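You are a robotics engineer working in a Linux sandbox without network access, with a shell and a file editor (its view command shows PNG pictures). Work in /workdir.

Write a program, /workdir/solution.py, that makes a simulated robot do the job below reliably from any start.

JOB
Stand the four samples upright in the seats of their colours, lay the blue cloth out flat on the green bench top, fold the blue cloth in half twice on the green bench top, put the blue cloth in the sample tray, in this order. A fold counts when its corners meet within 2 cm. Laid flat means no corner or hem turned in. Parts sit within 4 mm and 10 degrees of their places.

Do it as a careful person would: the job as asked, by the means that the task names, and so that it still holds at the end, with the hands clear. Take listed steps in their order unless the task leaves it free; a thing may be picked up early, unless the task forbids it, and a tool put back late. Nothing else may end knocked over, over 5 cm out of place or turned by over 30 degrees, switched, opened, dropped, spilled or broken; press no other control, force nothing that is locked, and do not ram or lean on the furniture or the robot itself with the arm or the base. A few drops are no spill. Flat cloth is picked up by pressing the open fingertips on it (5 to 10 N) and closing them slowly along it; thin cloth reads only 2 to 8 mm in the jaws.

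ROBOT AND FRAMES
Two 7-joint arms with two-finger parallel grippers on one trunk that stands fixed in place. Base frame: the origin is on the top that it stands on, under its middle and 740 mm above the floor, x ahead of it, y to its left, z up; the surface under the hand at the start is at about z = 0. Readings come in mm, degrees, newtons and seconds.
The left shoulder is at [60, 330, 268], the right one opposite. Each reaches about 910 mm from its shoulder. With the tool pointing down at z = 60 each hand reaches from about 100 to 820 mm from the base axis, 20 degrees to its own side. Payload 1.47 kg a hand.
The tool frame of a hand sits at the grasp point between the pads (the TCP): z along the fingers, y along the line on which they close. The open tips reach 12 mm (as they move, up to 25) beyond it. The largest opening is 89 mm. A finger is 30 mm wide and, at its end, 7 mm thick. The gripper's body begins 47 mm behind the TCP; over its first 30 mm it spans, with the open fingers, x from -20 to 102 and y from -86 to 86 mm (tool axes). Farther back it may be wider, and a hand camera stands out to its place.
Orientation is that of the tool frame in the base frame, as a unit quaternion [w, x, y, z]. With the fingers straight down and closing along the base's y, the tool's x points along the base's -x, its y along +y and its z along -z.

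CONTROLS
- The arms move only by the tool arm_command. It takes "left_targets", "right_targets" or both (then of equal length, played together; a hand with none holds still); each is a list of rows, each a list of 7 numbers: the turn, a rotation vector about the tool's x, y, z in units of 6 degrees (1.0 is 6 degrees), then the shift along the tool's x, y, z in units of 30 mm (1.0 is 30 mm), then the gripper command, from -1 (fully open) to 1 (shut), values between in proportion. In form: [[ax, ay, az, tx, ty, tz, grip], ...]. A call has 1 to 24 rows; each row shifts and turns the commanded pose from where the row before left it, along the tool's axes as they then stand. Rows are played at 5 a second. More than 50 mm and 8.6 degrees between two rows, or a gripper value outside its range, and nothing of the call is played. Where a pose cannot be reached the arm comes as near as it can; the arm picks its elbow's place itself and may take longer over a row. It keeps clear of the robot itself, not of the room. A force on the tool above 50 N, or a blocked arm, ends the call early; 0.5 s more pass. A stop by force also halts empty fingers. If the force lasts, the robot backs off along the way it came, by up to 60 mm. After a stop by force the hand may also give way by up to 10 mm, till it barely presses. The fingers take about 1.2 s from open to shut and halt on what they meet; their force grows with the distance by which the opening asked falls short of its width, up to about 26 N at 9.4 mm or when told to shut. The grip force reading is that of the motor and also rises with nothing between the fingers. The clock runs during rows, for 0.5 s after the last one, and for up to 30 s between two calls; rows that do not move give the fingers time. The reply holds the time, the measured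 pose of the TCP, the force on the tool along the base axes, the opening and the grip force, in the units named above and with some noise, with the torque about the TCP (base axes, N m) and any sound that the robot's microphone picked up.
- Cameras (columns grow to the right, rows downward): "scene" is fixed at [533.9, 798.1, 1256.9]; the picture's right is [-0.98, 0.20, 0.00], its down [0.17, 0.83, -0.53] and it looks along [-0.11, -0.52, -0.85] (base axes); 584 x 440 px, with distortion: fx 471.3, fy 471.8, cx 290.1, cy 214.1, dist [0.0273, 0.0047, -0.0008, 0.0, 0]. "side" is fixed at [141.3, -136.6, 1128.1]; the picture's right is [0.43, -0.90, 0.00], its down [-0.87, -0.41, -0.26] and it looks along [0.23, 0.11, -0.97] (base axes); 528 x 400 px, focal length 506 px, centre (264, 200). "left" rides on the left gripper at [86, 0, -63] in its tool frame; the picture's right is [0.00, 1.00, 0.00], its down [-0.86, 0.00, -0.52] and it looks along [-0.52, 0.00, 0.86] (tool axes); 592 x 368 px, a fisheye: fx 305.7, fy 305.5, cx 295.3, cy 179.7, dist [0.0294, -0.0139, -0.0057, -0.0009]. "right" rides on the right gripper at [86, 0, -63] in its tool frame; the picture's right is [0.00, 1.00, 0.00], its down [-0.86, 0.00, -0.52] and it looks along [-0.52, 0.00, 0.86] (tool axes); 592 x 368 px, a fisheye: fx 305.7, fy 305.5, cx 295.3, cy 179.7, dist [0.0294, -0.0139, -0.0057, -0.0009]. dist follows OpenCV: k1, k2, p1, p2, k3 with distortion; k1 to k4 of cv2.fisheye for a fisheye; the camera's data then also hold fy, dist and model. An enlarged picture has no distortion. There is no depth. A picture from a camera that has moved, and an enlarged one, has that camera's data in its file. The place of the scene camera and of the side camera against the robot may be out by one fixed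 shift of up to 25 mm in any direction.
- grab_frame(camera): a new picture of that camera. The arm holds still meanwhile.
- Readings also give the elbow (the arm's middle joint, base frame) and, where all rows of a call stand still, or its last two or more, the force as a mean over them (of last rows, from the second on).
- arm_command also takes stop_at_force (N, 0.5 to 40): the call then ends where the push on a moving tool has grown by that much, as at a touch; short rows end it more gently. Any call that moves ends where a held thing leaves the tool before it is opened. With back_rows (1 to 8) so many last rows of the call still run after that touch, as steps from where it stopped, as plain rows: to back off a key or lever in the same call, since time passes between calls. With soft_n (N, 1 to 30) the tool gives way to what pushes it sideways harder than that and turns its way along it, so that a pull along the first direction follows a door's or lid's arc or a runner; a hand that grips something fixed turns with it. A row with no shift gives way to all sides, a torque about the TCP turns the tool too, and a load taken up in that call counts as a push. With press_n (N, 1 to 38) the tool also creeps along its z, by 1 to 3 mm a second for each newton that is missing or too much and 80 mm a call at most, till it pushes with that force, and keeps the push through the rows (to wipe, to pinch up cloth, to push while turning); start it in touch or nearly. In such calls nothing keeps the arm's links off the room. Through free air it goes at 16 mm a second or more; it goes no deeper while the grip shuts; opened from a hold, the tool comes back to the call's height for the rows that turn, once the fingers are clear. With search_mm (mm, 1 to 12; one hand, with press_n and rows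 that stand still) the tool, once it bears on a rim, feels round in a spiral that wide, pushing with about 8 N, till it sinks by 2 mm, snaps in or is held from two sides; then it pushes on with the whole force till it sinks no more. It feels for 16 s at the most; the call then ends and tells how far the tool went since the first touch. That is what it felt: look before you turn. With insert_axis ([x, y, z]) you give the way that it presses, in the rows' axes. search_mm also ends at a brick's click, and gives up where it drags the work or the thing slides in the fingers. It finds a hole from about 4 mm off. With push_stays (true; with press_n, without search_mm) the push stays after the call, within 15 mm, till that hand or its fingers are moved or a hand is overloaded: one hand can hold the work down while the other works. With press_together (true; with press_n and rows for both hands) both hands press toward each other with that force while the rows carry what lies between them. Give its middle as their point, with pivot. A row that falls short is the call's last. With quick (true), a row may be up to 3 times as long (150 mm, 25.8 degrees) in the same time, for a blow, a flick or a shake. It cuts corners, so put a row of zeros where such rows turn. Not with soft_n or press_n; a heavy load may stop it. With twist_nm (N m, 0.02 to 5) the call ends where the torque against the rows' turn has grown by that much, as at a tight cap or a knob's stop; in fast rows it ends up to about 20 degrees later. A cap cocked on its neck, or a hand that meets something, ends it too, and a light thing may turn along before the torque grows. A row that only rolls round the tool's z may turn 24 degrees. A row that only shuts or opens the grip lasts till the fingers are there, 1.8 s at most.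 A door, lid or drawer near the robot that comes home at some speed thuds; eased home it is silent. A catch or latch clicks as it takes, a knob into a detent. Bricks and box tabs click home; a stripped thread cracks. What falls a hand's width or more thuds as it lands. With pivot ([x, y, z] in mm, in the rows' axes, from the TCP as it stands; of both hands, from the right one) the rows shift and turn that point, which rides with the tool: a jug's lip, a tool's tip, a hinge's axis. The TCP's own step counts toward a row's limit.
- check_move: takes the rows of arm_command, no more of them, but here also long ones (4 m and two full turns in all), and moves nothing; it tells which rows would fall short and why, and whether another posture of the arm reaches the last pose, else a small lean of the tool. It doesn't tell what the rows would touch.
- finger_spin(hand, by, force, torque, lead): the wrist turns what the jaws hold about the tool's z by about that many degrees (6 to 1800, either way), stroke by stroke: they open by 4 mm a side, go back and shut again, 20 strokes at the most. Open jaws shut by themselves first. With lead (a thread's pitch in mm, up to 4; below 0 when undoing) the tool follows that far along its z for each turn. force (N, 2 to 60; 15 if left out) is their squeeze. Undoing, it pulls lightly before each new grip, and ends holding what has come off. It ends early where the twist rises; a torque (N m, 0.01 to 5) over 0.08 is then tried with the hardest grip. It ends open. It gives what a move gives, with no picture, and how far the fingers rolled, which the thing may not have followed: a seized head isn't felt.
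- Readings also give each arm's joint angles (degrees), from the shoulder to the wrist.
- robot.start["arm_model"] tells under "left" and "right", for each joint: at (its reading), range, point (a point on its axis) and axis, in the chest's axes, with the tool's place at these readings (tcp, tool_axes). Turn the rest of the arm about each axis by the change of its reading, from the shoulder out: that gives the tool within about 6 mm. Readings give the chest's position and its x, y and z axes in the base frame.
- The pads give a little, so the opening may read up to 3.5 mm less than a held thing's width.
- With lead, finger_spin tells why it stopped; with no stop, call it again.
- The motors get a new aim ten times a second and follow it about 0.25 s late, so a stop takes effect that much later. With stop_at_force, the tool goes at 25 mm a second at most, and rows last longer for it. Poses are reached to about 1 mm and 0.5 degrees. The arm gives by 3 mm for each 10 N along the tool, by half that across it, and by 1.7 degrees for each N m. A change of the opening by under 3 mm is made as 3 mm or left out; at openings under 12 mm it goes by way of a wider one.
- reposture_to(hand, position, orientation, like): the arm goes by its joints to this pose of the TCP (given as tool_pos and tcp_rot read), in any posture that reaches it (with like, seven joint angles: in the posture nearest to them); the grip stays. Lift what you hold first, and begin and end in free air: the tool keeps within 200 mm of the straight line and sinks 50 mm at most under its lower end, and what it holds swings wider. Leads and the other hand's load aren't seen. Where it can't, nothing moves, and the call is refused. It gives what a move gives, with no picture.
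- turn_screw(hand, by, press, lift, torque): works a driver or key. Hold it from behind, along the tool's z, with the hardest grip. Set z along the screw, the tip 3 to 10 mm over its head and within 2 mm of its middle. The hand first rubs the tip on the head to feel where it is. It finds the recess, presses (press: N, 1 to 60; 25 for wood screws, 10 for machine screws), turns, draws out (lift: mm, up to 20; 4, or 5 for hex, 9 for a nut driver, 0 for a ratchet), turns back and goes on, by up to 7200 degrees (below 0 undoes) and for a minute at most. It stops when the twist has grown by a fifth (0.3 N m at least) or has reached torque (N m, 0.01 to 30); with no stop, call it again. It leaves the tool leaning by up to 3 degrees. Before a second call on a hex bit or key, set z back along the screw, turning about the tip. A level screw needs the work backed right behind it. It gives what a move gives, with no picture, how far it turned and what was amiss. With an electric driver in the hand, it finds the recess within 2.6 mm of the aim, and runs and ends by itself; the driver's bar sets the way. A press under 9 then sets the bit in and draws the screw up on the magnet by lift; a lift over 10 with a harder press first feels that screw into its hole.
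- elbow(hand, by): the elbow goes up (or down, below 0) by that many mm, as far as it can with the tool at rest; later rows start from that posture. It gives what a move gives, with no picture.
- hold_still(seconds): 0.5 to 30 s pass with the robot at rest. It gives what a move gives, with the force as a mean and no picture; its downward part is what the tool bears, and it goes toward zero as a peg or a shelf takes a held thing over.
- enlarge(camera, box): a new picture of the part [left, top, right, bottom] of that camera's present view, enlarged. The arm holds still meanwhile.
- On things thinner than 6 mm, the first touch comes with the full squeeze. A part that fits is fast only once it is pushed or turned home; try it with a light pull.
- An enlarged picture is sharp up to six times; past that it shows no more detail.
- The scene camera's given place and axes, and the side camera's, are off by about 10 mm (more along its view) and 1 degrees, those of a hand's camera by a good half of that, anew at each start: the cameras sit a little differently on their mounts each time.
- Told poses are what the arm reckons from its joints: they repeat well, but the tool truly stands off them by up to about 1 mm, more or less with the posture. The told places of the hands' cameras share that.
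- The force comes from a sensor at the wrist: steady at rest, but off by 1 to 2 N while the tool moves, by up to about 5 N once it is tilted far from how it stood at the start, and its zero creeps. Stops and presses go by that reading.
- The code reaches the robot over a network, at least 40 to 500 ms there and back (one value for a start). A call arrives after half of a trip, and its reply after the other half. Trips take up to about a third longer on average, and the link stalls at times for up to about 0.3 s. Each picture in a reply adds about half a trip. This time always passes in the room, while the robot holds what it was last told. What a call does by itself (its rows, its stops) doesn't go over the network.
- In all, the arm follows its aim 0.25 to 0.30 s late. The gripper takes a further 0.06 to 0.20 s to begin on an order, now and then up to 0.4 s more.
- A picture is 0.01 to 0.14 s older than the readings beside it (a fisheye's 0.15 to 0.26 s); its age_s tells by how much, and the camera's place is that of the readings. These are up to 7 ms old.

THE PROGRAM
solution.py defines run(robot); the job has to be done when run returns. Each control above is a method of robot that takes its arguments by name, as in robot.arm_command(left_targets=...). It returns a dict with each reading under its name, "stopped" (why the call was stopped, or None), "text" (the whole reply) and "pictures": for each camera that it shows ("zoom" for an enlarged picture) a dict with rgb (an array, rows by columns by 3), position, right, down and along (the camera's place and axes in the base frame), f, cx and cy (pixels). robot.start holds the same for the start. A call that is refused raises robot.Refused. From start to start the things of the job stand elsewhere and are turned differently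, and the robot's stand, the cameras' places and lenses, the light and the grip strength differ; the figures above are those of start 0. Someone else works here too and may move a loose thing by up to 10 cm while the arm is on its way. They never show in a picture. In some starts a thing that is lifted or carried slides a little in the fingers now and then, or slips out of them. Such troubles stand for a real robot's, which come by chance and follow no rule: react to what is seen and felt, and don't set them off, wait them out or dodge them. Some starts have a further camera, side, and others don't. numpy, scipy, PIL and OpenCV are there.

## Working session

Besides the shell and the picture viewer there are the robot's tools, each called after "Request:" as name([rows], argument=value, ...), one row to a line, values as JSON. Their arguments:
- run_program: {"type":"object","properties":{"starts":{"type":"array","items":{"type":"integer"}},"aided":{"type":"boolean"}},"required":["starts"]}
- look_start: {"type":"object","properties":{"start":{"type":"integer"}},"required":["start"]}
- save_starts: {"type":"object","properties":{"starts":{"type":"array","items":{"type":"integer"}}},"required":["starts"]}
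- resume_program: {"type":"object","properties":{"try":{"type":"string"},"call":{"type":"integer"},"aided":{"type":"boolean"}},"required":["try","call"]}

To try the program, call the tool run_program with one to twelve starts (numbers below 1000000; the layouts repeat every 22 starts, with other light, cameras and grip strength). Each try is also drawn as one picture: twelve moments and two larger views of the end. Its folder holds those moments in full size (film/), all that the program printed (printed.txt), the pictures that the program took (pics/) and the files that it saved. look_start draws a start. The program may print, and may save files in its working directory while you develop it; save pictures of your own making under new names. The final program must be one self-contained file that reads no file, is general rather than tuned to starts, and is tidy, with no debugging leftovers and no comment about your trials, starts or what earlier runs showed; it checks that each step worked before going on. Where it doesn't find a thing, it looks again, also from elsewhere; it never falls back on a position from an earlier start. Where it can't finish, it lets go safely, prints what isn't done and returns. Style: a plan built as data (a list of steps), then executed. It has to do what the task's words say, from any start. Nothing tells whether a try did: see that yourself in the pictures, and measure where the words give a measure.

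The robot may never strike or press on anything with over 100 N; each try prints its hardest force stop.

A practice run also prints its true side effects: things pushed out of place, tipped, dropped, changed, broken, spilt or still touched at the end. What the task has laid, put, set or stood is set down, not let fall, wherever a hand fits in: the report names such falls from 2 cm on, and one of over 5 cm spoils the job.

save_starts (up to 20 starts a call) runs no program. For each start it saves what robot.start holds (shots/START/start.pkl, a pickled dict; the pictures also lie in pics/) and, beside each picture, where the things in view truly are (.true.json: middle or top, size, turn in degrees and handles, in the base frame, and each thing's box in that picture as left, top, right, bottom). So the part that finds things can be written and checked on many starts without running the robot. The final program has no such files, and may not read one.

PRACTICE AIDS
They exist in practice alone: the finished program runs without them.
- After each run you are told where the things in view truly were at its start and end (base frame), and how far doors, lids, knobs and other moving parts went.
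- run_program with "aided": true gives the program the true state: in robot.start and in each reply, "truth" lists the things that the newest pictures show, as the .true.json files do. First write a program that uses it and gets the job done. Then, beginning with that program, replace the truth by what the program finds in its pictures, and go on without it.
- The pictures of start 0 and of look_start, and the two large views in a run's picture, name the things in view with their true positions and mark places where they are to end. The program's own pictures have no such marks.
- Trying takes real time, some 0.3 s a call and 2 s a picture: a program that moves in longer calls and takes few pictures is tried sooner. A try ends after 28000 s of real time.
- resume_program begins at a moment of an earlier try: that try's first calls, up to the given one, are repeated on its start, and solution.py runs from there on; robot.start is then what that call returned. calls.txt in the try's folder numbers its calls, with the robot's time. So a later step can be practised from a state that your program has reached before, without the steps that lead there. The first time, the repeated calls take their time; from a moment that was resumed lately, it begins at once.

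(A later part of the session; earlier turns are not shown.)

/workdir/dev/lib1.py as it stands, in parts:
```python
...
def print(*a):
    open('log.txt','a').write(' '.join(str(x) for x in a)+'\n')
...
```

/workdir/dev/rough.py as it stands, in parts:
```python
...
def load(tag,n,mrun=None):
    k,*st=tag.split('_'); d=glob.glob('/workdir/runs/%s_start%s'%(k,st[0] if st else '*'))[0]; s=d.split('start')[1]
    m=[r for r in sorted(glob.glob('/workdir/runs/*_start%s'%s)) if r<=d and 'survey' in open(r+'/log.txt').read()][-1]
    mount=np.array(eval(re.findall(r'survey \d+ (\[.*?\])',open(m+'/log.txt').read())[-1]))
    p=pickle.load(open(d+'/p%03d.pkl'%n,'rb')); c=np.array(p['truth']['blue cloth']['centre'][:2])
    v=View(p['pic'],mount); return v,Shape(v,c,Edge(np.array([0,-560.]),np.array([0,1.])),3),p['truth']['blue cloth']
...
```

```bash
cd /workdir; sed -n 250,480p src/f_cloth.py; cat dev/x.sh dev/e50.py dev/rough.py dev/pv.py dev/all.py; ls runs | tail -30; nproc
```

```text
        start, end = np.array([175, 95]), np.array([570, -280])
        turn = wrap(heading(start - end) - heading(spot.inward), 180)
        path = [(at(spot.place, 150), 0), (at((spot.place + start) / 2 + [40, 0], 380), turn / 2),
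                *laying(start, end, 465, turn)]
        spots = with_yaws({'right': spot}, path)
        if self.take(spots, TIP):
            self.let_go(self.follow(spots, path, 40), TIP)
            self.tail = unit(start - end)

    def stretch(self, spots):
        """Draws the hands apart until the cloth between them is taut: where the spots then are."""
        arms, y = self.arms, middle_of(spots)[1]
        if all(map(self.holding, HANDS)):
            arms.move({hand: [Way(arms.place(hand) * [1, 0, 1] + [0, y + SIDE[hand] * 230, 0])] for hand in HANDS},
                      step=5, stop_at_force=3)
            ST(arms, 'stretched', *HANDS)  #dev
        return {hand: spot._replace(place=arms.place(hand)[:2] - [0, SIDE[hand] * 3]) for hand, spot in spots.items()}

    def lay(self, spots, how):
        """Hangs the cloth from two spots, stretched unless they lie on one hem, and lays it along the lane."""
        line = spots['left'].place - spots['right'].place
        turn, span = wrap(90 - heading(line)), norm(line)
        depth, width = np.ptp(turned(self.shape.outline, turn), axis=0)
        forward = how is TIP or turned(spots['left'].inward, turn)[0] < 0
        path = lifting(spots, at([370, LANE - max(span, 380 * (how is TIP)) / 2], 410), turn)
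        spots = with_yaws(spots, path + laying((150, LANE - span / 2), (570, LANE - span / 2), 0, turn))
        if not self.take(spots, how):
            return
        spots = self.follow(spots, path, 40)
        if how is TIP:
            spots = self.stretch(spots)
            span = norm(spots['left'].place - spots['right'].place)
            top = np.interp(span, (300, 345, 400), (385, 315, 290))
        else:
            top = np.interp(span, (230, 350), (340, 315)) if width > depth else 385
        near = 80 + np.sqrt(max(120 ** 2, 212 ** 2 - (LANE - span - SHOULDER['right'][1]) ** 2))
        start, end = ((x, LANE - span / 2) for x in ((150, 570) if forward else (605, near)))
        LOG('  lay', forward, span, top)  #dev
        self.let_go(self.follow(spots, laying(start, end, top, 0), 33), how)
        self.tail = unit(np.subtract(start, end))

    def heap_spot(self):
        """A spot well inside the heap that is easy to reach."""
        shape = self.shape
        depth = shape.sample(depth_inside(shape.mask, shape.grid.step), shape.body)
        awkward = reach_lack('right', shape.body) + np.maximum(0, 150 - norm(shape.body))
        place = shape.body[np.argmax(np.minimum(depth, 35) + 0.3 * shape.body[:, 0] - 2 * awkward)]
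        inward = across(unit(place - SHOULDER['right']))
        return Spot(place + TIP.width / 2 * inward, inward)

    def open_further(self, stuck):
        """One move that opens the cloth: by a hem if one shows, else by two far tips, else by one."""
        shape, tail = self.shape, self.tail
        if tail is None or not shape.corners:
            return self.drag(self.heap_spot())

        def merit(hem):
            whole = all(hem.cornered) and min(abs(hem.length - np.array([BREADTH, LENGTH]))) < 22
            size = 500 - 60 * (hem.length > 345) if whole else min(hem.length, BREADTH)
            return size + sum(hem.ends) @ tail / 20 - whole * max(shape.bluntness(hem.ends)) - hardship(hem_spots(hem))

        hems = [hem for hem in shape.hems() if 228 < hem.length < LENGTH + 20]
        tip = max(shape.corners, key=lambda corner: corner.place @ tail - 0.3 * corner.angle)
        others = [corner for corner in shape.corners if norm(tip_spot(corner).place - tip_spot(tip).place) > 200]
        if hems and not stuck:
            hem = max(hems, key=merit)
            LOG('HEM', hem.length, hem.cornered, near_truth(hem.ends[0]), near_truth(hem.ends[1]))  #dev
            self.lay(hem_spots(hem), ONE_HEM)
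        elif others and not stuck:
            other = max(others, key=lambda corner: min(norm(corner.place - tip.place), 400) - corner.angle)
            LOG('ENDS', norm(other.place - tip.place), near_truth(tip.place), near_truth(other.place))  #dev
            self.lay(share_out(tip_spot(tip), tip_spot(other)), TIP)
        else:
            LOG('DRAG', near_truth(tip.place))  #dev
            self.drag(tip_spot(tip))

    def smooth_corner(self, quad, index):
        inward = unit(unit(quad[index - 1] - quad[index]) + unit(quad[index - 3] - quad[index]))
        hand = 'left' if quad[index][1] > quad[:, 1].mean() else 'right'
        self.stroke(with_yaws({hand: Spot(quad[index] + 62 * inward, inward)}), 78)

    def slide(self, spots, shifts, step):
        """Presses the closed fingertips on the cloth at the spots, and draws each along its shift."""
        arms, spots = self.arms, with_yaws(spots)
        if self.touch(lambda z: {hand: pad_way(spot, 12, z, share=0.5) for hand, spot in spots.items()}, 6):
            arms.finish({hand: [Way(arms.place(hand) + at(shifts[hand], 0))] for hand in spots}, step=step, press_n=6)
        arms.finish({hand: [Way(at(arms.place(hand), 100))] for hand in spots})

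    def square_up(self, quad):
        """Draws the cloth's shorter diagonal out."""
        diagonals = quad[:2] - quad[2:]
        short = np.argmin(norm(diagonals))
        way, length = unit(diagonals[short]), min(3 + np.ptp(norm(diagonals)) / 3, 14)
        spots = share_out(Spot(quad[short] - 60 * way, -way), Spot(quad[short + 2] + 60 * way, way))
        self.slide(spots, {hand: -length * spot.inward for hand, spot in spots.items()}, 1.5)

    def tug(self, spots):
        """Draws the cloth along the bench by one hem, which unrolls the hem that trails."""
        apart = unit(spots['left'].place - spots['right'].place)
        self.slide(spots, {hand: -TUG * spot.inward + SIDE[hand] * 3 * apart for hand, spot in spots.items()}, 5)

    def spread(self):
        """Works on the cloth until it lies flat and square, with all its corners out."""
        self.tail = None
        best, idle, rounds, squarings = 0, 0, 0, 0
        for _ in range(MOVES):
            shape = self.look(OVER_LANE)
            if shape is None:
                raise Failure('the cloth was not found')
            if shape.spread > 0.9:
                quad = short_side_first(shape.quad())
                lack, blunt, skew = shape.shortfall(quad), shape.bluntness(quad), np.ptp(norm(quad[:2] - quad[2:]))
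                LOG('quad', sides(quad), lack, blunt, shape.bow(quad), skew, [near_truth(q) for q in quad])  #dev
                whole = max(abs(sides(quad) - [BREADTH, LENGTH] * 2)) < 10 and shape.bow(quad) < 14 and max(lack) < 35
                if whole and hardship(spine_spots(quad)) < 60:
                    if not blunt.any() or rounds > 2 and max(lack[blunt > 0]) < 16:
                        if skew < 8 or squarings > 1:
                            return
                        squarings += 1
                        self.square_up(quad)
                        continue
                    rounds += 1
                    if rounds % 2:
                        for index in np.flatnonzero(blunt):
                            self.smooth_corner(quad, index)
                        continue
            best, idle = (shape.spread, 0) if shape.spread > min(best + 0.03, 0.9) or idle == 3 else (best, idle + 1)
            squarings = 0
            self.open_further(stuck=idle == 3)
        raise Failure('the cloth does not lie flat')

    def fold_lengthwise(self):
        """Lifts the cloth by its long middle line, so that the halves hang together, and lays it down again.

        It comes to lie with one end over the bench's edge, where the next fold can take both layers by their faces.
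        """
        spots = spine_spots(short_side_first(self.shape.quad()))
        middle, top = middle_of(spots), BREADTH / 2 + 14
        turn = wrap(heading(self.edge.inward) - heading(spots['left'].place - spots['right'].place))
        start, end = (self.edge.beside(x, HALF - OVERHANG) for x in (300, 490))
        path = [(at(middle, 0.6 * top), 0), (at(middle, 1.1 * top), 0), (at((middle + start) / 2, 1.1 * top), turn / 2),
                *laying(start, end, top, turn, 32)]
        spots = with_yaws(spots, path)
        LOG('fold', turn, [[round(twist(h, *w[:2])) for w in ways_along(spots, path)[h][1::3]] for h in HANDS])  #dev
        if not self.take(spots, MIDDLE):
            raise Failure('the cloth could not be pinched on its middle line')
        self.let_go(self.follow(spots, path, 20), MIDDLE._replace(width=32, share=0))
        self.check_fold(BREADTH / 2 + 2, 2 * HALF - OVERHANG)

    def fold_across(self):
        """Takes the overhanging end by its faces and lays it on the other end."""
        arms = self.arms
        quad = ordered(self.shape.quad(), self.edge.inward)
        near, far = (quad[a] + 67 * unit(quad[b] - quad[a]) for a, b in ((0, 1), (3, 2)))
        way = unit(far - near)
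        overhang = 2 * HALF - norm(far - near)
        span = norm(far - near) - overhang + 2 * GAP - 4
        LOG('across', near, far, overhang)  #dev

        def pose(along, z, lean, opening, share=1):
            return pad_way(Spot(near + (along - GAP) * way, way, heading(way) + 90), opening, z, lean, share)

        ready = (arms.travel({'right': pose(-overhang - 12, 60, 60, 78), 'left': PARK['left']}, 150) < 6
                 and not arms.go('right', pose(-overhang - 12, -42, 60, 78), pose(0, -42, 60, 78), pose(0, -20, 60, 60),
                                 pose(0, 2, 60, 55), stop_at_force=6))
        if ready:
            arms.go('right', *(pose(0, 2, 60, opening) for opening in (45, 35, 25, 15, 5, 0, 0, 0)))
        ST(arms, 'face grip', 'right'); CS('face grip')  #dev
        if not (ready and self.holding('right')):
            arms.go('right', Way(arms.place('right') - at(50 * way, 0), opening=55), pose(-70, 120, 60, 55))
            raise Failure("the cloth's end could not be gripped")
        arms.finish({'right': [pose(part * span, low + rise * span / 2, lean, 0) for part, rise, low, lean in PAGE_TURN]},
                    step=20)
        ST(arms, 'turned', 'right'); CS('turned')  #dev
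        arms.finish({'right': [pose(span, 16, -22, 14, 0)]}, rows=4)
        arms.finish({'right': [pose(span + 25, 50, -22, 14, 0), pose(span + 25, 130, -22, 14, 0)]}, step=10)
        self.check_fold(BREADTH / 2 + 4, HALF)

    def check_fold(self, breadth, length):
        """Fails unless the cloth's outline is a clean rectangle of this size."""
        shape = self.look(OVER_EDGE, 4)
        if shape is None:
            raise Failure('the cloth was not found')
        quad = ordered(shape.quad(), self.edge.inward)
        misfit = sides(quad) - [breadth, length] * 2
        LOG('FOLD', misfit, shape.bow(quad), shape.shortfall(quad), GAPS(1 if length > 300 else 2))  #dev
        if max(abs(misfit)) > 11 or shape.bow(quad) > 11 or max(shape.shortfall(quad)) > 18:
            raise Failure("the fold's corners do not meet")
        return quad

    def put_in(self, tray):
        """Hangs the folded cloth from its four open hems and lays it on the tray's floor."""
        arms = self.arms
        quad = ordered(self.check_fold(BREADTH / 2 + 4, HALF), -self.edge.inward)
        inward = across(unit(quad[1] - quad[0]))
        hem = (quad[0] + quad[1]) / 2
        top = HALF - FOUR_HEMS.depth / 2 + 25

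        def plan(sense, side):
            spot = Spot(hem + FOUR_HEMS.depth * inward, inward, heading(inward) + side)
            back = sense * toward(tray.yaw + 90)
            ends = tray.origin + np.outer((HALF / 2 - 12, 28 - HALF / 2), back)
            path = laying(*ends, FLOOR + top, heading(back) - heading(inward), FLOOR + 32)
            return spot, path, ways_along({'left': spot}, path)['left']

        def strain(option):
            spot, _, ways = option
            return max(abs(twist('left', *way[:2])) for way in (pad_way(spot, 0, 0), *ways))

        spot, path, ways = min((plan(sense, side) for sense in (1, -1) for side in (90, -90)), key=strain)
        LOG('carry', spot, strain((spot, path, ways)), [norm(wrist('left', *w[:2])) for w in ways])  #dev
        if not self.take({'left': spot}, FOUR_HEMS):
            raise Failure('the folded cloth could not be picked up')
        self.follow({'left': spot}, [(at(spot.place + 0.3 * HALF * inward, 0.55 * top), 0),
                                     (at(hem + (HALF - 12) * inward, 1.1 * top), 0)], 20)
        ST(arms, 'hangs', 'left'); CS('hangs')  #dev
        arms.finish({'left': arms.arc('left', ways[0], top + 80)}, step=25)
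        ST(arms, 'carried', 'left'); CS('carried')  #dev
        self.let_go(self.follow({'left': spot}, path, 20), FOUR_HEMS._replace(width=28))
        shape = self.look(Post([tray.origin], 480, 20), FLOOR + 4)
        if shape is None or (np.abs(tray.to_tray(shape.outline)) > [116, 136]).any():
            raise Failure('the cloth is not in the tray')
        quad = ordered(shape.quad(), toward(tray.yaw + 90))
        LOG('TRAY', sides(quad) - [BREADTH / 2 + 4, HALF] * 2, shape.bow(quad), shape.shortfall(quad), np.abs(tray.to_tray(shape.outline)).max(0), GAPS(2))  #dev
# sh dev/x.sh exp.py run "PARAMS"
cd /workdir; M=$(grep -h survey runs/$2/log.txt | head -1 | grep -oE '\[[^]]*\]' | head -1)
(echo; echo "MOUNT=$M"; echo "$3"; cat dev/$1) > /tmp/x.py; sh build.sh /tmp/x.py
def trial(robot):
    arms = Arms(robot); eye = Eye(arms); cw=ClothWork(arms,eye)
    eye.mount=np.array(MOUNT); cw.edge=Edge(np.array([400.,EDGE]),np.array([0,1.]))
    def see():
        s=cw.look(OVER_LANE); q=short_side_first(s.quad())
        LOG('quad', sides(q), s.shortfall(q), s.bluntness(q), s.bow(q), np.ptp(norm(q[:2]-q[2:]))); return s.quad()
    q=see()
    for d in DIRS:
        cw.tug(tug_spots(ordered(q,-np.array(d)),0)); q=see()
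import sys,glob,pickle,re
for f in ('a_base','b_arms','c_tray','e_shape'): exec(open(f'/workdir/src/{f}.py').read())
LOG=lambda *a:0
def load(tag,n,mrun=None):
    k,*st=tag.split('_'); d=glob.glob('/workdir/runs/%s_start%s'%(k,st[0] if st else '*'))[0]; s=d.split('start')[1]
    m=[r for r in sorted(glob.glob('/workdir/runs/*_start%s'%s)) if r<=d and 'survey' in open(r+'/log.txt').read()][-1]
    mount=np.array(eval(re.findall(r'survey \d+ (\[.*?\])',open(m+'/log.txt').read())[-1]))
    p=pickle.load(open(d+'/p%03d.pkl'%n,'rb')); c=np.array(p['truth']['blue cloth']['centre'][:2])
    v=View(p['pic'],mount); return v,Shape(v,c,Edge(np.array([0,-560.]),np.array([0,1.])),3),p['truth']['blue cloth']
if __name__=='__main__':
    ims=[]
    for a in sys.argv[1:]:
        r,ns=a.split(':')
        for n in ns.split(','):
            v,s,t=load(r,int(n))
            g=np.log(v.plan(s.grid,3,cv2.GaussianBlur(v.rgb.astype(np.float32),(0,0),1)).sum(-1)+10)
            g=cv2.GaussianBlur(g,(0,0),0.7); m=np.hypot(*np.gradient(g))/1.5
            inner=depth_inside(s.mask,1.5)>5; m*=inner
            x,y,w,h=cv2.boundingRect(s.mask); cx,cy=x+w//2,y+h//2
            im=cv2.applyColorMap(np.uint8(np.clip(m/0.03,0,1)*255),cv2.COLORMAP_INFERNO); im[(s.mask>0)&~inner]=(90,60,0)
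            H=max(w,h)//2+6; im=cv2.resize(im[max(0,cy-H):cy+H,max(0,cx-H):cx+H][::-1],(260,260),interpolation=cv2.INTER_AREA)
            cv2.putText(im,'%s:%s med%.4f'%(r,n,np.median(m[inner])),(3,13),0,0.42,(0,255,255),1); ims.append(im)
    while len(ims)%5: ims.append(0*ims[0])
    cv2.imwrite('/workdir/v/m.png',np.vstack([np.hstack(ims[k:k+5]) for k in range(0,len(ims),5)]))
# python dev/pv.py HEIGHT run:n,n,n run:n ...
import cv2,glob,numpy as np,sys
H=int(sys.argv[1]); ims=[]
for a in sys.argv[2:]:
    r,ns=a.split(':'); k,*st=r.split('_'); d=glob.glob('/workdir/runs/%s_start%s'%(k,st[0] if st else '*'))[0]
    for n in ns.split(','):
        f=sorted(glob.glob(d+'/p[0-9]*.jpg'),key=lambda f:int(f.split('/p')[-1][:-4]))[int(n)] if int(n)<0 else d+'/p%03d.jpg'%int(n)
        i=cv2.imread(f); i=cv2.resize(i,(int(i.shape[1]*H/i.shape[0]),H),interpolation=cv2.INTER_AREA)
        cv2.putText(i,r+':'+f.split('/p')[-1][:-4],(3,13),0,0.45,(0,255,255),1); ims.append(i)
W=1300; rows=[];r=[];w=0
for i in ims:
    if w+i.shape[1]>W: rows.append(r);r=[];w=0
    r.append(i);w+=i.shape[1]
rows.append(r); W=max(sum(i.shape[1] for i in r) for r in rows)
cv2.imwrite('/workdir/v/m.png',np.vstack([np.pad(np.hstack(r),((0,0),(0,W-sum(i.shape[1] for i in r)),(0,0))) for r in rows]))
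# montage of all pictures of a run: python dev/all.py run height [skip list]
import cv2,glob,numpy as np,sys
runs=sorted(glob.glob('/workdir/runs/*'))[-int(sys.argv[1]):]; H=int(sys.argv[2]); pick=eval(sys.argv[3]) if len(sys.argv)>3 else None
ims=[]
for r in runs:
    fs=sorted(glob.glob(r+'/p[0-9]*.jpg'))
    if pick: fs=[fs[k] for k in pick if -len(fs)<=k<len(fs)]
    for f in fs:
        i=cv2.imread(f); i=cv2.resize(i,(int(i.shape[1]*H/i.shape[0]),H),interpolation=cv2.INTER_AREA)
        cv2.putText(i,r[-10:-7]+':'+f[-7:-4],(3,13),0,0.45,(0,255,255),1); ims.append(i)
W=1300; rows=[];r=[];w=0
for i in ims:
    if w+i.shape[1]>W: rows.append(r);r=[];w=0
    r.append(i);w+=i.shape[1]
rows.append(r)
cv2.imwrite('/workdir/v/m.png',np.vstack([np.pad(np.hstack(r),((0,0),(0,W-sum(i.shape[1] for i in r)),(0,0))) for r in rows]))
068_start3
069_start3
070_start3
071_start3
072_start3
073_start3
074_start3
075_start3
076_start3
077_start3
078_start3
079_start3
080_start3
081_start3
082_start3
083_start3
084_start3
085_start3
086_start3
087_start3
088_start3
089_start3
090_start3
091_start3
092_start66
092_start67
092_start68
092_start70
093_start68
094_start67
2
```

```bash
cd /workdir; for s in 66 70; do echo == $s; cut -c1-200 runs/092_start$s/log.txt | grep -v "^#[0-9]*    off" | head -70; done
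```

```text
== 66
#0 STEP stand the handle in its seat t0
#4 outline [353,364] 162 0.64
#7 ends (0.04,0.68)
#14 sample handle [411,398] 0.89
#14 sample ferrule [291,333] 0.87
#14 sample runner [378,310] 0.93
#14 sample end cap [325,421] 0.63
#14 survey 24 [-0.51,-0.53,0.24,-2.9,-1.70,-3.9] ([352,392],342) {handle:[409,405] ferrule:[287,340] runner:[374,317] end cap:[322,429]} {handle:343 ferrule:342 runner:342 end cap:342}
#14 grip handle (90,-25) 17.7
#18 seat handle [-0.13,0.87] 0.82 False
#21 hover handle [0.64,0.29] 0.94
#24 gripped t52 ([407,400,53],[0,0,0],26.4)
#28 lowered t62 ([218,263,54],[0,0,0],26.4)
#32 seat handle [0.15,0.77] 0.91 True
#32 STEP stand the ferrule in its seat t68
#32 grip ferrule (260,0) 4.7
#36 seat ferrule [0.67,0.03] 0.90 False
#39 hover ferrule [0.98,1.19] 0.97
#42 gripped t89 ([288,341,48],[0,0,0],15.1)
#43   STOPPED stopped in row 4 (left hand): the held thing left the tool; the commanded pose is now the measured one
#44 FAILED t92 ([329,231,96],[0,0,0],0.00)
#50 outline [343,367] 162 0.65
#53 ends (0.06,0.76)
#60 sample ferrule [287,340] 0.88
#60 sample runner [374,317] 0.94
#60 sample end cap [322,429] 0.67
#60 survey 21 [-0.45,-0.45,0.08,-3.1,-1.43,-3.3] ([352,393],342) {ferrule:[287,340] runner:[374,317] end cap:[322,429]} {ferrule:342 runner:342 end cap:342}
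#60 grip ferrule (260,0) 4.7
#63 seat ferrule [-0.02,-0.02] 0.92 False
#66 hover ferrule [0.69,0.75] 0.97
#69 gripped t141 ([288,340,49],[0,0,0],14.9)
#73 lowered t150 ([330,232,50],[0,0,1],14.9)
#77 seat ferrule [-0.26,0.56] 0.86 True
#77 STEP stand the runner in its seat t155
#77 grip runner (270,0) 5.6
#80 seat runner [0.31,0.03] 0.95 False
#83 hover runner [0.59,0.90] 0.96
#86 gripped t170 ([376,317,49],[0,0,0],25.9)
#92 lowered t182 ([276,250,50],[0,0,0],25.9)
#96 seat runner [-0.09,0.85] 0.85 True
#96 STEP stand the end cap in its seat t187
#96 grip end cap (270,0) 4.8
#99 seat end cap [0.19,0.63] 0.84 False
#102 hover end cap [0.63,1.11] 0.81
#105 gripped t203 ([324,429,40],[0,0,0],18.0)
#107   STOPPED stopped in row 7 (left hand): the held thing left the tool; the commanded pose is now the measured one
#107 FAILED t206 ([370,341,88],[0,0,0],0.00)
#113 outline [345,366] 162 0.64
#116 ends (0.07,0.78)
#123 sample end cap [355,379] 0.79
#123 survey 15 [-0.46,-0.46,0.01,-3.1,-1.39,-3.2] ([352,393],342) {end cap:[354,379]} {end cap:342}
#123 grip end cap (270,0) 5.1
#126 seat end cap [-0.28,-0.33] 0.84 False
#129 hover end cap [0.20,0.69] 0.87
#132 gripped t254 ([355,379,40],[0,0,0],17.3)
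#136 lowered t265 ([386,214,40],[0,0,0],17.3)
#140 seat end cap [-1.23,0.01] 0.79 False
#143 outline [345,366] 162 0.63
#146 ends (0.07,0.76)
#153 sample end cap [386,213] 0.74
#153 survey 12 [-0.54,-0.47,0.01,-2.9,-2.1,-2.7] ([353,392],342) {end cap:[386,213]} {end cap:342}
#153 grip end cap (90,0) 5.9
#157 seat end cap [-9.0,2.3] 0.50 False
#161 outline [345,366] 162 0.63
#164 ends (0.07,0.77)
#171 sample end cap [386,213] 0.76
#171 survey 12 [-0.54,-0.53,0.04,-2.6,-2.1,-2.4] ([353,392],342) {end cap:[386,213]} {end cap:342}
#171 grip end cap (90,0) 5.9
#175 seat end cap [-8.8,2.7] 0.50 False
#179 outline [345,366] 162 0.63
== 70
#0 STEP stand the handle in its seat t0
#4 outline [227,706] 93 0.74
#7 ends (0.00,0.71)
#14 sample handle [289,654] 0.91
#14 sample ferrule [182,744] 0.87
#14 sample runner [193,654] 0.94
#14 sample end cap [279,745] 0.74
#14 survey 24 [-0.24,0.26,-0.30,0.23,-1.79,6.4] ([257,700],273) {handle:[289,653] ferrule:[184,741] runner:[195,652] end cap:[279,742]} {handle:275 ferrule:273 runner:273 end cap:273}
#14 grip handle (270,0) 4.4
#18 seat handle [0.06,0.10] 0.76 False
#21 hover handle [0.71,0.73] 0.75
#25 gripped t53 ([290,652,54],[0,0,0],26.4)
#29 lowered t64 ([92,778,56],[0,0,1],26.4)
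#33 seat handle [4.8,0.12] 0.70 False
#36 outline [227,701] 93 0.72
#39 ends (0.00,0.66)
#46 sample handle [98.9,779] 0.54
#46 sample ferrule [184,741] 0.87
#46 sample runner [195,652] 0.94
#46 sample end cap [280,742] 0.73
#46 survey 21 [-0.29,0.36,-0.03,-0.81,-1.81,5.8] ([257,701],273) {handle:[100.0,774] ferrule:[184,741] runner:[195,652] end cap:[280,742]} {handle:276 ferrule:273 runner:273 end cap:273}
#46 grip handle (90,-5) 9.7
#49 seat handle [0.01,-0.82] 0.64 True
#52 hover handle [6.5,5.3] 0.68
#55 gripped t114 ([92,778,54],[0,0,0],26.4)
#61 lowered t126 ([91,778,54],[0,0,2],26.4)
#65 seat handle [-0.15,-1.05] 0.94 True
#65 STEP stand the ferrule in its seat t131
#65 grip ferrule (280,0) 4.3
#69 seat ferrule [0.10,-0.04] 0.92 False
#72 hover ferrule [-0.34,-0.41] 0.95
#77 gripped t155 ([184,741,48],[0,0,0],15.2)
#83 lowered t166 ([99,662,62],[0,0,0],15.2)
#84 SEARCHED t184 ([100,663,48],[-3,-1,9],15.6)
#88 seat ferrule [0.32,-1.25] 0.84 True
#88 STEP stand the runner in its seat t189
#88 grip runner (270,0) 4.9
#91 seat runner [0.80,-1.52] 0.94 False
#94 hover runner [1.58,-3.5] 0.95
#97 gripped t205 ([196,655,48],[0,0,0],26.0)
#100 lowered t214 ([97,722,49],[0,0,0],26.0)
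#104 seat runner [0.74,-2.9] 0.86 True
#104 STEP stand the end cap in its seat t219
#104 grip end cap (270,0) 4.6
#107 seat end cap [0.78,-2.0] 0.83 False
#110 hover end cap [2.1,-1.66] 0.81
#115 gripped t238 ([281,743,39],[0,0,0],18.0)
#119 lowered t248 ([103,606,40],[0,0,0],18.0)
#123 seat end cap [-0.06,-2.6] 0.75 False
#126 outline [229,703] 93 0.67
#129 ends (0.02,0.79)
#136 sample end cap [103,606] 0.68
#136 survey 12 [-0.31,0.23,-0.14,0.25,-2.4,8.0] ([258,702],273) {end cap:[103,607]} {end cap:273}
#136 grip end cap (270,0) 5.2
#140 seat end cap [2.8,9.0] 0.47 False
#143 outline [227,702] 93 0.68
#146 ends (0.02,0.79)
#153 sample end cap [103,607] 0.67
#153 survey 12 [-0.20,0.26,-0.08,-0.00,-1.65,8.0] ([258,702],273) {end cap:[103,607]} {end cap:273}
#153 grip end cap (270,0) 5.2
#157 seat end cap [2.3,9.3] 0.46 False
#160 outline [229,703] 93 0.67
#163 ends (0.02,0.79)
#170 sample end cap [103,607] 0.68
#170 survey 12 [-0.16,0.33,-0.03,-0.53,-1.43,8.1] ([258,702],273) {end cap:[103,607]} {end cap:273}
#170 grip end cap (270,0) 5.2
#174 seat end cap [2.4,8.9] 0.45 False
#177 outline [229,702] 93 0.67
#180 ends (0.03,0.80)
#187 sample end cap [103,607] 0.66
```

```bash
cd /workdir; for s in 67 68; do echo == $s; cut -c1-210 runs/092_start$s/log.txt | sed -n '/bench/,$p' | head -90; done; cat runs/093_start68/log.txt runs/094_start67/log.txt | cut -c1-200
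```

```text
== 67
#86 STEP find the bench's edge t146
#91 edge ([369,-426],[0.01,1.00]) 1.00
#91 STEP lay the cloth flat t160
#96 look 0.26 (((197,-102,3),(241,-237,3),(203,-192,41),(73,0,1)),0.28,61.0)
#101 pinched t175 ([200,-90,28],[1,0,5],2.8)
#110 look 0.30 (((535,-203,1),(480,-269,2),(397,-193,1),(550,-99,2)),0.29,50.0)
#110 DRAG 2@2
#115 pinched t204 ([444,-197,27],[-2,0,8],2.5)
#124 look 0.39 (((342,-62,11),(257,-55,2),(503,-196,2),(484,-129,1)),0.38,32.0)
#124 ENDS 383 1@0 2@111
#129 pinched t234 ([276,-98,26],[-1,2,9],2.5) ([521,-266,30],[-1,-3,12],5.3)
#131 stretched t240 ([371,94,407],[0,-3,-1],2.5) ([371,-236,404],[-1,3,0],2.8)
#131   lay True 324 348
#140 look 0.88 (((299,73,2),(585,144,1),(591,-192,1),(437,-294,2)),0.85,23.0)
#140 HEM 390 (True,True) 0@3 3@4
#145 pinched t267 ([349,37,26],[-2,0,6],1.90) ([446,-236,26],[-2,0,7],1.90)
#146   lay False 290 327
#155 look 0.95 (((189,164,1),(442,121,1),(500,-211,6),(195,-212,4)),0.93,21.0)
#155 quad [303,374,307,390] [6.8,3.5,40.6,2.9] [0,0,0,0] 37.5 0.85 (3@7,2@4,1@71,0@8)
#155 HEM 280 (True,False) 2@1 1@78
#161 pinched t301 ([468,48,26],[1,0,4],1.90) ([468,-160,26],[1,0,5],1.90)
#162   lay True 210 340
#173 look 0.81 (((374,174,1),(536,130,15),(595,-137,1),(289,-133,1)),0.77,29.0)
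#173 HEM 320 (True,True) 0@76 3@2
#179 pinched t338 ([330,136,26],[-2,1,8],2.5) ([321,-83,26],[-2,1,8],1.90)
#180   lay False 220 340
#191 look 0.88 (((261,198,1),(406,162,1),(482,-155,1),(176,-144,5)),0.84,28.0)
#191 HEM 292 (True,True) 3@13 2@2
#196 pinched t373 ([432,-123,26],[-1,-1,6],1.90) ([240,-118,26],[0,-1,3],1.90)
#197   lay True 192 385
#208 look 0.98 (((206,-142,1),(209,155,1),(583,169,1),(597,-129,1)),0.95,17.0)
#208 quad [309,378,310,378] [7.3,0.11,12.6,2.2] [0,0,0,0] 6.8 4.0 (3@17,2@2,1@14,0@1)
#208 STEP fold the cloth once t397
#208 fold -90.8 ((63,-31,-47),(146,111,102))
#214 pinched t412 ([226,10,26],[1,0,6],1.90) ([564,12,26],[0,1,7],1.90)
#224 look 0.47 (((356,-63,11),(368,-71,12),(361,-444,-27),(352,-453,-11)),0.50,18.0)
#224 FOLD [-3.3,-5.6,-1.48,-1.31] 2.9 [2.2,0.62,1.42,2.8] ([-12.0,8.0,-1.00],[-9.0,-9.0,16.0])
#224 STEP fold the cloth again t436
#224 across [412,-426] [421,-64.0] 28.2
#226 face grip t448 ([412,-432,12],[0,-2,-6],56.1)
#226    face grip [[356,-63,11],[368,-71,12],[362,-448,-21],[353,-455,-5]]
#227 TROUBLE fold the cloth again the cloth's end could not be gripped 
#229 STEP lay the cloth flat t452
#234 look 0.47 (((356,-63,11),(368,-71,12),(360,-443,-27),(352,-453,-11)),0.50,18.0)
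#239 pinched t470 ([465,-102,26],[0,-2,7],0.30)
#246 pinched t481 ([463,-99,27],[0,-2,8],7.1)
#255 look 0.38 (((483,-234,16),(546,-129,13),(379,-19,13),(324,-97,1)),0.37,44.0)
#255 ENDS 328 2@0 0@99
#261 pinched t513 ([401,-60,27],[-1,2,8],4.0) ([488,-289,27],[-1,-2,8],10.5)
#263 stretched t520 ([369,118,405],[0,-3,-1],1.60) ([368,-258,406],[0,3,0],10.8)
#263   lay True 370 304
#273 look 0.39 (((531,-203,5),(450,-101,1),(576,155,7),(394,-72,2)),0.39,35.0)
#273 HEM 288 (False,True) 2@4 3@1
#278 pinched t550 ([598,110,26],[-2,1,6],6.5) ([451,-52,26],[-2,1,5],1.90)
#279   lay False 219 340
#289 look 0.87 (((559,-129,3),(478,150,18),(178,148,1),(168,-139,1)),0.84,27.0)
#289 HEM 308 (True,True) 0@1 1@21
#294 pinched t582 ([466,113,26],[1,0,4],1.90) ([515,-89,26],[0,1,6],2.5)
#295   lay True 208 385
#305 look 0.96 (((594,-124,1),(563,147,18),(212,179,1),(212,-125,2)),0.93,21.0)
#305 quad [305,373,309,376] [5.3,8.5,7.0,0.75] [0.00,8.5,0.00,0.00] 7.7 25.3 (0@11,1@30,2@6,3@2)
#305 HEM 308 (True,True) 2@7 3@3
#311 pinched t616 ([246,136,26],[0,-1,3],1.90) ([246,-72,26],[-2,0,6],1.90)
#312   lay False 208 385
#323 look 0.98 (((575,-125,3),(528,159,18),(172,156,2),(187,-142,4)),0.95,18.0)
#323 quad [306,386,307,383] [7.1,0.72,2.6,17.6] [0.00,0.00,0.00,4.4] 12.7 16.4 (2@11,3@4,0@2,1@30)
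#326    pinned [[575,-125,3],[528,157,17],[172,156,2],[187,-142,4]]
#327    stroked [[575,-125,3],[540,174,19],[172,156,2],[187,-142,4]]
#333 look 0.99 (((575,-125,3),(539,174,19),(172,156,2),(187,-142,4)),0.95,19.0)
#333 quad [306,386,307,384] [7.7,0.61,2.5,5.9] [0.00,0.00,0.00,2.2] 11.8 15.8 (2@11,3@4,0@2,1@13)
#333 HEM 307 (True,True) 0@3 1@13
#339 pinched t673 ([522,129,26],[2,-1,4],1.90) ([536,-77,26],[1,0,4],1.90)
#340   lay True 207 385
#351 look 0.98 (((592,-134,2),(574,151,22),(210,181,1),(207,-127,6)),0.93,22.0)
#351 quad [308,379,309,374] [1.05,9.6,3.7,0.74] [0.00,7.6,0.00,0.00] 2.7 10.1 (0@12,1@24,2@5,3@4)
#351 HEM 311 (True,True) 2@6 3@4
#357 pinched t710 ([242,136,26],[-2,0,9],2.5) ([239,-74,26],[-2,1,5],2.8)
#358   lay False 211 385
#369 look 0.99 (((549,-126,1),(538,161,22),(180,157,1),(187,-143,4)),0.95,22.0)
#369 quad [308,384,310,382] [0.96,3.2,5.7,23.3] [0.00,0.00,0.00,14.4] 9.0 18.5 (2@11,3@5,0@17,1@34)
#372    pinned [[549,-126,1],[538,162,19],[180,157,1],[187,-143,4]]
#373    stroked [[549,-126,1],[548,176,19],[180,157,1],[187,-143,4]]
#379 look 0.99 (((549,-126,1),(548,176,20),(180,157,1),(187,-143,4)),0.95,20.0)
#379 quad [308,386,310,379] [1.28,3.4,7.1,9.9] [0,0,0,0] 5.3 15.9 (2@11,3@5,0@19,1@17)
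#390 look 0.99 (((558,-129,1),(547,175,20),(176,159,6),(193,-147,5)),0.95,20.0)
#390 quad [307,380,309,383] [1.61,0.61,2.7,7.4] [0,0,0,0] 4.7 1.87 (2@6,3@5,0@12,1@15)
#390 STEP fold the cloth once t773
#390 fold -93.0 ((68,-31,-47),(146,111,102))
#396 pinched t788 ([205,9,27],[2,-1,6],1.90) ([546,24,26],[-1,1,7],1.90)
#406 look 0.46 (((349,-443,-10),(371,-431,-13),(372,-52,4),(360,-94,4)),0.48,35.0)
== 68
#86 STEP find the bench's edge t164
#91 edge ([418,-379],[0.01,1.00]) 1.00
#91 STEP lay the cloth flat t178
#96 look 0.26 (((209,-85,1),(250,-206,5),(254,-166,41),(125,22,2)),0.26,63.0)
#101 pinched t196 ([256,-53,28],[1,-2,7],10.5)
#110 look 0.22 (((505,-182,6),(448,-243,5),(465,-229,1),(513,-97,2)),0.21,49.0)
#110 DRAG 3@3
#115 pinched t229 ([504,-145,26],[1,1,6],2.3)
#124 look 0.66 (((413,17,7),(263,-7,1),(436,-195,1),(554,-265,1)),0.64,34.0)
#124 HEM 330 (False,True) 3@47 0@63
#129 pinched t262 ([459,-10,26],[1,0,5],2.0) ([560,-249,26],[1,1,5],2.3)
#130   lay True 260 334
#140 look 0.87 (((538,160,4),(352,197,1),(300,-189,7),(557,-156,2)),0.84,18.0)
#140 HEM 391 (True,True) 1@2 2@0
#145 pinched t299 ([376,145,26],[-2,0,8],2.0) ([338,-143,26],[-2,0,5],2.0)
#146   lay False 291 327
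#155 look 0.99 (((506,167,1),(199,162,1),(193,-212,6),(501,-212,4)),0.96,16.0)
#155 quad [304,388,308,387] [2.8,7.7,5.9,6.7] [0,0,0,0] 11.3 1.23 (0@4,1@10,2@3,3@6)
#155 STEP fold the cloth once t322
#155 fold 0.07 ((-58,-34,-50),(64,102,97))
#160 pinched t335 ([347,150,26],[-3,1,13],2.0) ([344,-197,26],[2,0,6],2.0)
#169 look 0.48 (((355,-14,1),(352,-16,1),(353,-398,-21),(410,-346,1)),0.49,14.0)
#169 FOLD [-0.23,-1.98,-2.8,-1.95] 2.6 [4.7,1.60,1.53,4.2] ([3.0,2.0,0.00],[57.0,52.0,22.0])
#169 STEP fold the cloth again t356
#169 across [412,-378] [418,-15.2] 26.9
#172 face grip t372 ([412,-403,16],[0,1,3],2.3)
#172    face grip [[354,-15,1],[352,-17,1],[353,-411,4],[410,-350,1]]
#174 turned t380 ([418,-34,39],[0,-1,0],2.3)
#174    turned [[354,-11,1],[353,-12,1],[363,-9,28],[415,-74,3]]
#182 look 0.26 (((354,-11,1),(353,-12,1),(357,-4,5),(415,-73,4)),0.26,28.0)
#182 FOLD [-2.6,-0.14,-3.0,2.6] 1.93 [2.1,1.38,1.15,4.7] [1,9,87,10,87,90]
#182 STEP check the tray t398
#186 confirm () ([1.53,-1.09],[1.38,-0.12],[1.65,-0.82],[1.41,0.62])
#186 STEP put the cloth in the tray t407
#192 look 0.26 (((354,-11,1),(353,-12,1),(357,-4,5),(415,-73,4)),0.26,28.0)
#192 FOLD [-2.2,-0.71,-3.4,3.2] 1.37 [3.3,1.40,0.04,3.8] [1,9,87,10,87,90]
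#192 carry ([429,-58.5],[-0.06,-1.00],-183,0) 47.0 (269,269,283,348,361)
#197 pinched t431 ([428,-60,30],[-1,-2,11],2.7)
#204 pinched t443 ([430,-65,29],[2,-2,11],3.5)
#205   short 8 left [432,-33.0,28.6,176] [15,28,27,123,-12,27,46]
#211 pinched t456 ([429,-68,27],[1,1,8],10.5)
#212 hangs t459 ([421,-189,210],[0,0,-1],4.7)
#212    hangs [[386,-143,186],[374,-155,192],[375,-144,187],[400,-207,198]]
#215 carried t471 ([187,568,211],[0,0,0],4.3)
#215    carried [[131,579,185],[128,560,192],[121,568,186],[184,539,200]]
#223 look 0.22 (((32,714,5),(18,687,7),(9,699,5),(79,674,20)),0.23,37.0)
#223 TRAY [2.3,-23.1,-6.4,-20.8] 20.4 [3.3,5.7,3.6,15.6] [83.2,125] [30,27,64,15,64,76]
#223 STEP check the samples t486
#226 confirm () ([1.37,-1.20],[1.01,-0.09],[1.33,-0.79],[1.04,0.64])
#226 END real 1182
#5 look 0.99 (((506,167,1),(199,162,1),(193,-212,6),(501,-212,4)),0.96,16.0)
#5 quad [302,389,310,386] [2.8,6.7,8.1,6.7] [0,0,0,0] 10.7 0.10
#15 look 1.01 (((550,169,1),(236,168,1),(236,-216,5),(545,-215,1)),0.97,12.0)
#15 quad [307,390,310,390] [2.9,3.6,5.6,4.9] [0,0,0,0] 3.2 1.14
#19   TEXT left hand out of reach, approached as far as the arm can: row 9 (row 9: the arm is stretched; short by 4.0 mm and 0.0 degrees)
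#20   TEXT left hand out of reach, approached as far as the arm can: row 2 (row 2: the arm is stretched; short by 25.0 mm and 0.0 degrees)
#21   TEXT left hand out of reach, approached as far as the arm can: row 1 (row 1: the arm is stretched; short by 11.0 mm and 0.0 degrees)
#27 look 1.01 (((551,132,1),(241,132,1),(235,-255,5),(547,-252,1)),0.98,11.0)
#27 quad [302,392,312,388] [2.2,3.3,2.5,5.0] [0,0,0,0] 3.4 2.6
#38 look 1.02 (((555,176,1),(242,179,1),(237,-211,6),(547,-210,1)),0.98,11.0)
#38 quad [307,393,310,390] [2.7,3.4,2.6,5.8] [0,0,0,0] 2.7 1.92
#38 END real 760
#5 look 0.98 (((206,-142,1),(209,155,1),(583,169,1),(597,-129,1)),0.95,17.0)
#5 quad [309,377,310,378] [7.2,0.06,12.6,1.92] [0,0,0,0] 7.6 3.7
#18 look 1.03 (((162,-143,1),(164,159,1),(552,172,1),(555,-136,1)),0.98,9.0)
#18 quad [308,396,312,391] [3.2,5.7,11.5,1.51] [0,0,0,0] 7.6 3.0
#22   STOPPED stopped in row 10 (right hand): the arm was blocked; the commanded pose is now the measured one
#29 look 1.03 (((165,-157,1),(191,143,1),(577,127,1),(558,-184,1)),0.99,9.0)
#29 quad [312,392,314,390] [10.7,1.31,3.9,4.6] [0,0,0,0] 5.3 0.22
#41 look 1.03 (((209,-162,1),(234,139,1),(624,125,1),(602,-188,1)),1.00,8.0)
#41 quad [311,392,314,394] [9.8,0.59,3.0,3.4] [0,0,0,0] 5.9 4.2
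#48   TEXT right hand out of reach, approached as far as the arm can: row 1 (row 1: the arm is stretched; short by 11.0 mm and 0.0 degrees)
#49   TEXT right hand out of reach, approached as far as the arm can: row 1 (row 1: the arm is stretched; short by 11.0 mm and 0.0 degrees)
#55 look 1.03 (((212,-115,1),(237,191,1),(627,170,1),(605,-141,1)),1.00,11.0)
#55 quad [311,395,312,391] [2.8,3.8,7.1,1.48] [0,0,0,0] 3.2 4.6
#55 END real 1093
```

```bash
cd /workdir; grep -l "left the tool" runs/*/log.txt | wc -l; grep -H "left the tool" runs/*/log.txt | cut -c1-60 | awk -F: '{print $1}' | uniq -c | tr '\n' ' '; echo; grep -lE "gripped t" runs/*/log.txt | tr '\n' ' '; echo; grep -HE "FOLD|TRAY" runs/*/log.txt | cut -c6-170 | sed 's/.log.txt//' | tail -60
```

```text
13
      1 runs/007_start2/log.txt       1 runs/007_start21/log.txt       1 runs/038_start5/log.txt       1 runs/039_start2/log.txt       1 runs/040_start1/log.txt       1 runs/048_start3/log.txt       1 runs/049_start3/log.txt       1 runs/054_start3/log.txt       1 runs/064_start3/log.txt       4 runs/068_start3/log.txt       1 runs/069_start3/log.txt       3 runs/077_start3/log.txt       2 runs/092_start66/log.txt 
runs/034_start0/log.txt runs/036_start20/log.txt runs/036_start7/log.txt runs/037_start40/log.txt runs/037_start46/log.txt runs/037_start47/log.txt runs/037_start48/log.txt runs/037_start50/log.txt runs/037_start53/log.txt runs/037_start54/log.txt runs/037_start55/log.txt runs/037_start60/log.txt runs/037_start61/log.txt runs/092_start66/log.txt runs/092_start67/log.txt runs/092_start68/log.txt runs/092_start70/log.txt 
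042_start3:#140 FOLD 1 [196,316,197,313] [1.01,12.0,11.4,2.3] ([51.0,-11.0,5.0],[20.0,7.0,11.0])
042_start3:#161 FOLD 2 [201,168,202,163] [2.4,8.6,10.8,15.4] [25,35,56,28,41,27]
042_start4:#153 FOLD 1 [194,311,200,318] [1.50,2.7,0.83,4.1] ([3.0,-6.0,-11.0],[-7.0,-3.0,-2.0])
042_start4:#174 FOLD 2 [200,163,193,159] [1.86,2.4,3.8,2.1] [22,17,8,7,22,18]
043_start3:#26 FOLD 1 [192,310,205,314] [1.73,11.7,0.61,4.1] ([23.0,3.0,9.0],[-6.0,3.0,17.0])
048_start3:#23 FOLD [206,6.5,298,211] [[154,-99.8],[296,-249],[301,-246],[302,51.7]] ([-24.0,-14.0,0.00],[47.0,-12.0,4.0])
048_start3:#36 FOLD [205,8.3,297,210] [[155,-99.5],[294,-249],[302,-245],[301,51.3]] [136,119,28,49,145,137]
049_start3:#23 FOLD [264,114,240,181] [[156,-134],[387,-263],[365,-151],[215,37.2]] ([-16.0,-31.0,0.00],[34.0,-38.0,7.0])
050_start3:#19 FOLD [310,193,317,196] [[224,-112],[464,-309],[595,-167],[352,36.7]] ([-2.0,-3.0,0.00],[-38.0,-31.0,13.0])
050_start3:#47 FOLD [262,219,289,190] [[236,-114],[421,-299],[586,-155],[362,28.3]] [272,281,2,58,270,279]
051_start3:#20 FOLD [318,200,315,186] [[195,-107],[432,-319],[560,-165],[316,33.6]] ([6.0,12.0,-1.00],[-5.0,-3.0,-1.00])
051_start3:#48 FOLD [241,199,269,190] [[220,-133],[398,-296],[542,-159],[338,16.7]] [266,257,12,13,260,251]
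053_start3:#20 FOLD [314,197,322,197] [[195,-117],[436,-318],[567,-170],[320,35.9]] ([-9.0,5.0,0.00],[-19.0,-2.0,1.00])
053_start3:#36 FOLD [170,195,151,207] [[376,-129],[546,-118],[554,77.2],[402,75.9]] [63,75,68,81,80,7]
055_start3:#35 FOLD [181,191,150,226] [[348,-105],[528,-120],[556,69.5],[412,112]] [31,24,17,7,35,28]
059_start3:#21 FOLD [316,198,317,194] [[237,-79.4],[478,-284],[605,-133],[361,70.0]] ([-8.0,-3.0,1.00],[-3.0,0.00,0.00])
059_start3:#37 FOLD [201,198,146,202] [[340,-93.4],[539,-123],[552,75.5],[408,96.9]] [30,22,46,34,69,39]
060_start3:#21 FOLD [210,140,199,167] [[374,74.3],[406,-133],[546,-121],[541,77.6]] [31,34,19,18,19,31]
061_start3:#22 FOLD [257,200,230,195] [[253,-56.1],[476,-185],[566,-6.8],[365,104]] [25,123,139,148,120,255]
062_start3:#23 FOLD [156,200,156,192] [[239,-80.5],[356,-183],[484,-28.4],[361,67.6]] [15,17,8,7,14,15]
063_start3:#34 FOLD [275,192,261,196] [[237,-80.1],[449,-254],[562,-98.1],[362,70.0]] [124,298,9,187,117,294]
065_start3:#23 FOLD [156,200,156,193] [[239,-77.6],[354,-184],[483,-31.1],[364,69.8]] [57,77,8,47,53,73]
066_start3:#24 FOLD [158,200,157,193] [61,79,9,46,56,75]
067_start3:#28 FOLD [172,193,173,199] [44,58,10,17,44,58]
068_start3:#35 FOLD [198,278,186,252] [251,258,6,11,256,263]
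069_start3:#38 FOLD [237,136,178,185] [243,235,26,55,222,212]
070_start3:#22 FOLD [392,156,395,158] [[191,-74.4],[581,-115],[598,40.4],[205,82.9]] ([-6.0,3.0,0.00],[0.00,8.0,-1.00])
071_start3:#24 FOLD [159,199,150,191] [17,30,36,38,24,37]
074_start3:#24 FOLD [224,159,199,178] [49,63,50,15,1,13]
075_start3:#27 FOLD [194,159,194,157] [6,57,119,52,114,63]
078_start3:#21 FOLD [157,394,161,380] [[346,-390],[503,-404],[507,-10.0],[347,-10.0]] ([10.0,8.0,0.00],[9.0,2.0,0.00])
079_start3:#25 FOLD [159,194,160,211] [[348,-194],[507,-194],[507,-0.32],[348,16.3]] [11,33,14,40,21,20]
080_start3:#15 FOLD [199,161,192,161] [[345,-7.9],[345,-206],[506,-207],[506,-14.3]] [10,13,7,9,4,8]
081_start3:#15 FOLD [160,199,158,184] [[346,-197],[506,-213],[506,-13.3],[347,-13.0]] [11,27,20,38,23,30]
082_start3:#15 FOLD [160,196,157,198] [[346,-196],[506,-211],[504,-14.9],[348,1.29]] [11,18,16,28,27,8]
083_start3:#15 FOLD [176,167,195,157] [[349,-15.5],[345,-192],[511,-207],[506,-11.9]] [11,26,16,16,11,13]
084_start3:#15 FOLD [164,197,157,194] [[346,-206],[510,-212],[505,-15.4],[349,-12.1]] [11,18,14,8,10,9]
085_start3:#15 FOLD [159,197,159,194] [[346,-207],[505,-210],[508,-13.0],[348,-13.0]] [10,15,12,5,9,9]
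086_start3:#15 FOLD [160,198,162,195] [[346,-206],[506,-209],[509,-11.5],[346,-11.5]] [9,13,10,4,6,9]
090_start3:#24 FOLD [0.06,3.4,0.54,-1.39] 1.88 [1.36,0.94,2.0,3.8] ([2.0,3.0,0.00],[11.0,1.00,-3.0])
090_start3:#40 FOLD [14.2,-58.2,7.8,65.0] 45.3 [11.3,1.59,0.62,10.2] [4,31,205,29,203,187]
091_start3:#24 FOLD [-1.89,3.1,2.4,0.68] 1.48 [1.26,0.65,1.54,5.4] ([4.0,4.0,0.00],[17.0,-1.00,-2.0])
091_start3:#37 FOLD [-1.58,4.4,-1.74,0.84] 1.16 [2.6,0.94,3.2,0.55] [4,7,4,4,8,10]
091_start3:#54 TRAY [155,164,180,159] 5.0 [96.2,98.2] [6,10,33,8,31,27]
092_start67:#224 FOLD [-3.3,-5.6,-1.48,-1.31] 2.9 [2.2,0.62,1.42,2.8] ([-12.0,8.0,-1.00],[-9.0,-9.0,16.0])
092_start67:#406 FOLD [-4.0,3.5,-20.0,8.8] 4.7 [5.4,0.86,2.9,5.7] ([-22.0,-12.0,3.0],[-12.0,-42.0,0.00])
092_start68:#169 FOLD [-0.23,-1.98,-2.8,-1.95] 2.6 [4.7,1.60,1.53,4.2] ([3.0,2.0,0.00],[57.0,52.0,22.0])
092_start68:#182 FOLD [-2.6,-0.14,-3.0,2.6] 1.93 [2.1,1.38,1.15,4.7] [1,9,87,10,87,90]
092_start68:#192 FOLD [-2.2,-0.71,-3.4,3.2] 1.37 [3.3,1.40,0.04,3.8] [1,9,87,10,87,90]
092_start68:#223 TRAY [2.3,-23.1,-6.4,-20.8] 20.4 [3.3,5.7,3.6,15.6] [83.2,125] [30,27,64,15,64,76]
```

```bash
cd /workdir; python dev/pv.py 210 092_66:140,157,32 092_70:33,123,140,88,104 092_68:186,226; python - <<'E'
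import pickle
p=pickle.load(open('/workdir/runs/092_start70/p033.pkl','rb'))
for k,v in p['truth'].items(): print(k,{a:b for a,b in v.items() if a not in('name',)})
E
```

```text
green handle {'centre': [92.0, 778.0, 31.0], 'size': [28.0, 28.0, 52.0], 'yaw': -87.0, 'tilt': 0, 'foot_top_z': [5.0, 57.0]}
red runner {'centre': [195.0, 651.0, 20.0], 'size': [26.0, 26.0, 32.0], 'yaw': -87.0, 'tilt': 0, 'foot_top_z': [4.0, 36.0]}
brass ferrule {'centre': [184.0, 741.0, 27.0], 'size': [16.0, 16.0, 46.0], 'yaw': -87.0, 'tilt': 0, 'foot_top_z': [4.0, 50.0]}
black end cap {'centre': [280.0, 741.0, 16.0], 'size': [26.0, 26.0, 23.0], 'yaw': -87.0, 'tilt': 0, 'foot_top_z': [4.0, 27.0]}
blue cloth {'centre': [133.0, -165.0, 22.0], 'corners': [[184.0, -85.0, 1.0], [1.0, -93.0, 15.0], [18.0, -207.0, 13.0], [185.0, -259.0, 16.0]], 'top_z': 66.0, 'own_corners': [[142.0, -166.0, 1.0], [189.0, -252.0, 28.0], [119.0, -257.0, 1.0], [19.0, -88.0, 1.0]], 'lies_open': 0.26}
sample tray {'centre': [227.0, 698.0, 14.0], 'size': [232.0, 332.0, 27.0], 'yaw': -87.0, 'tilt': 0, 'foot_top_z': [0.0, 27.0]}
```

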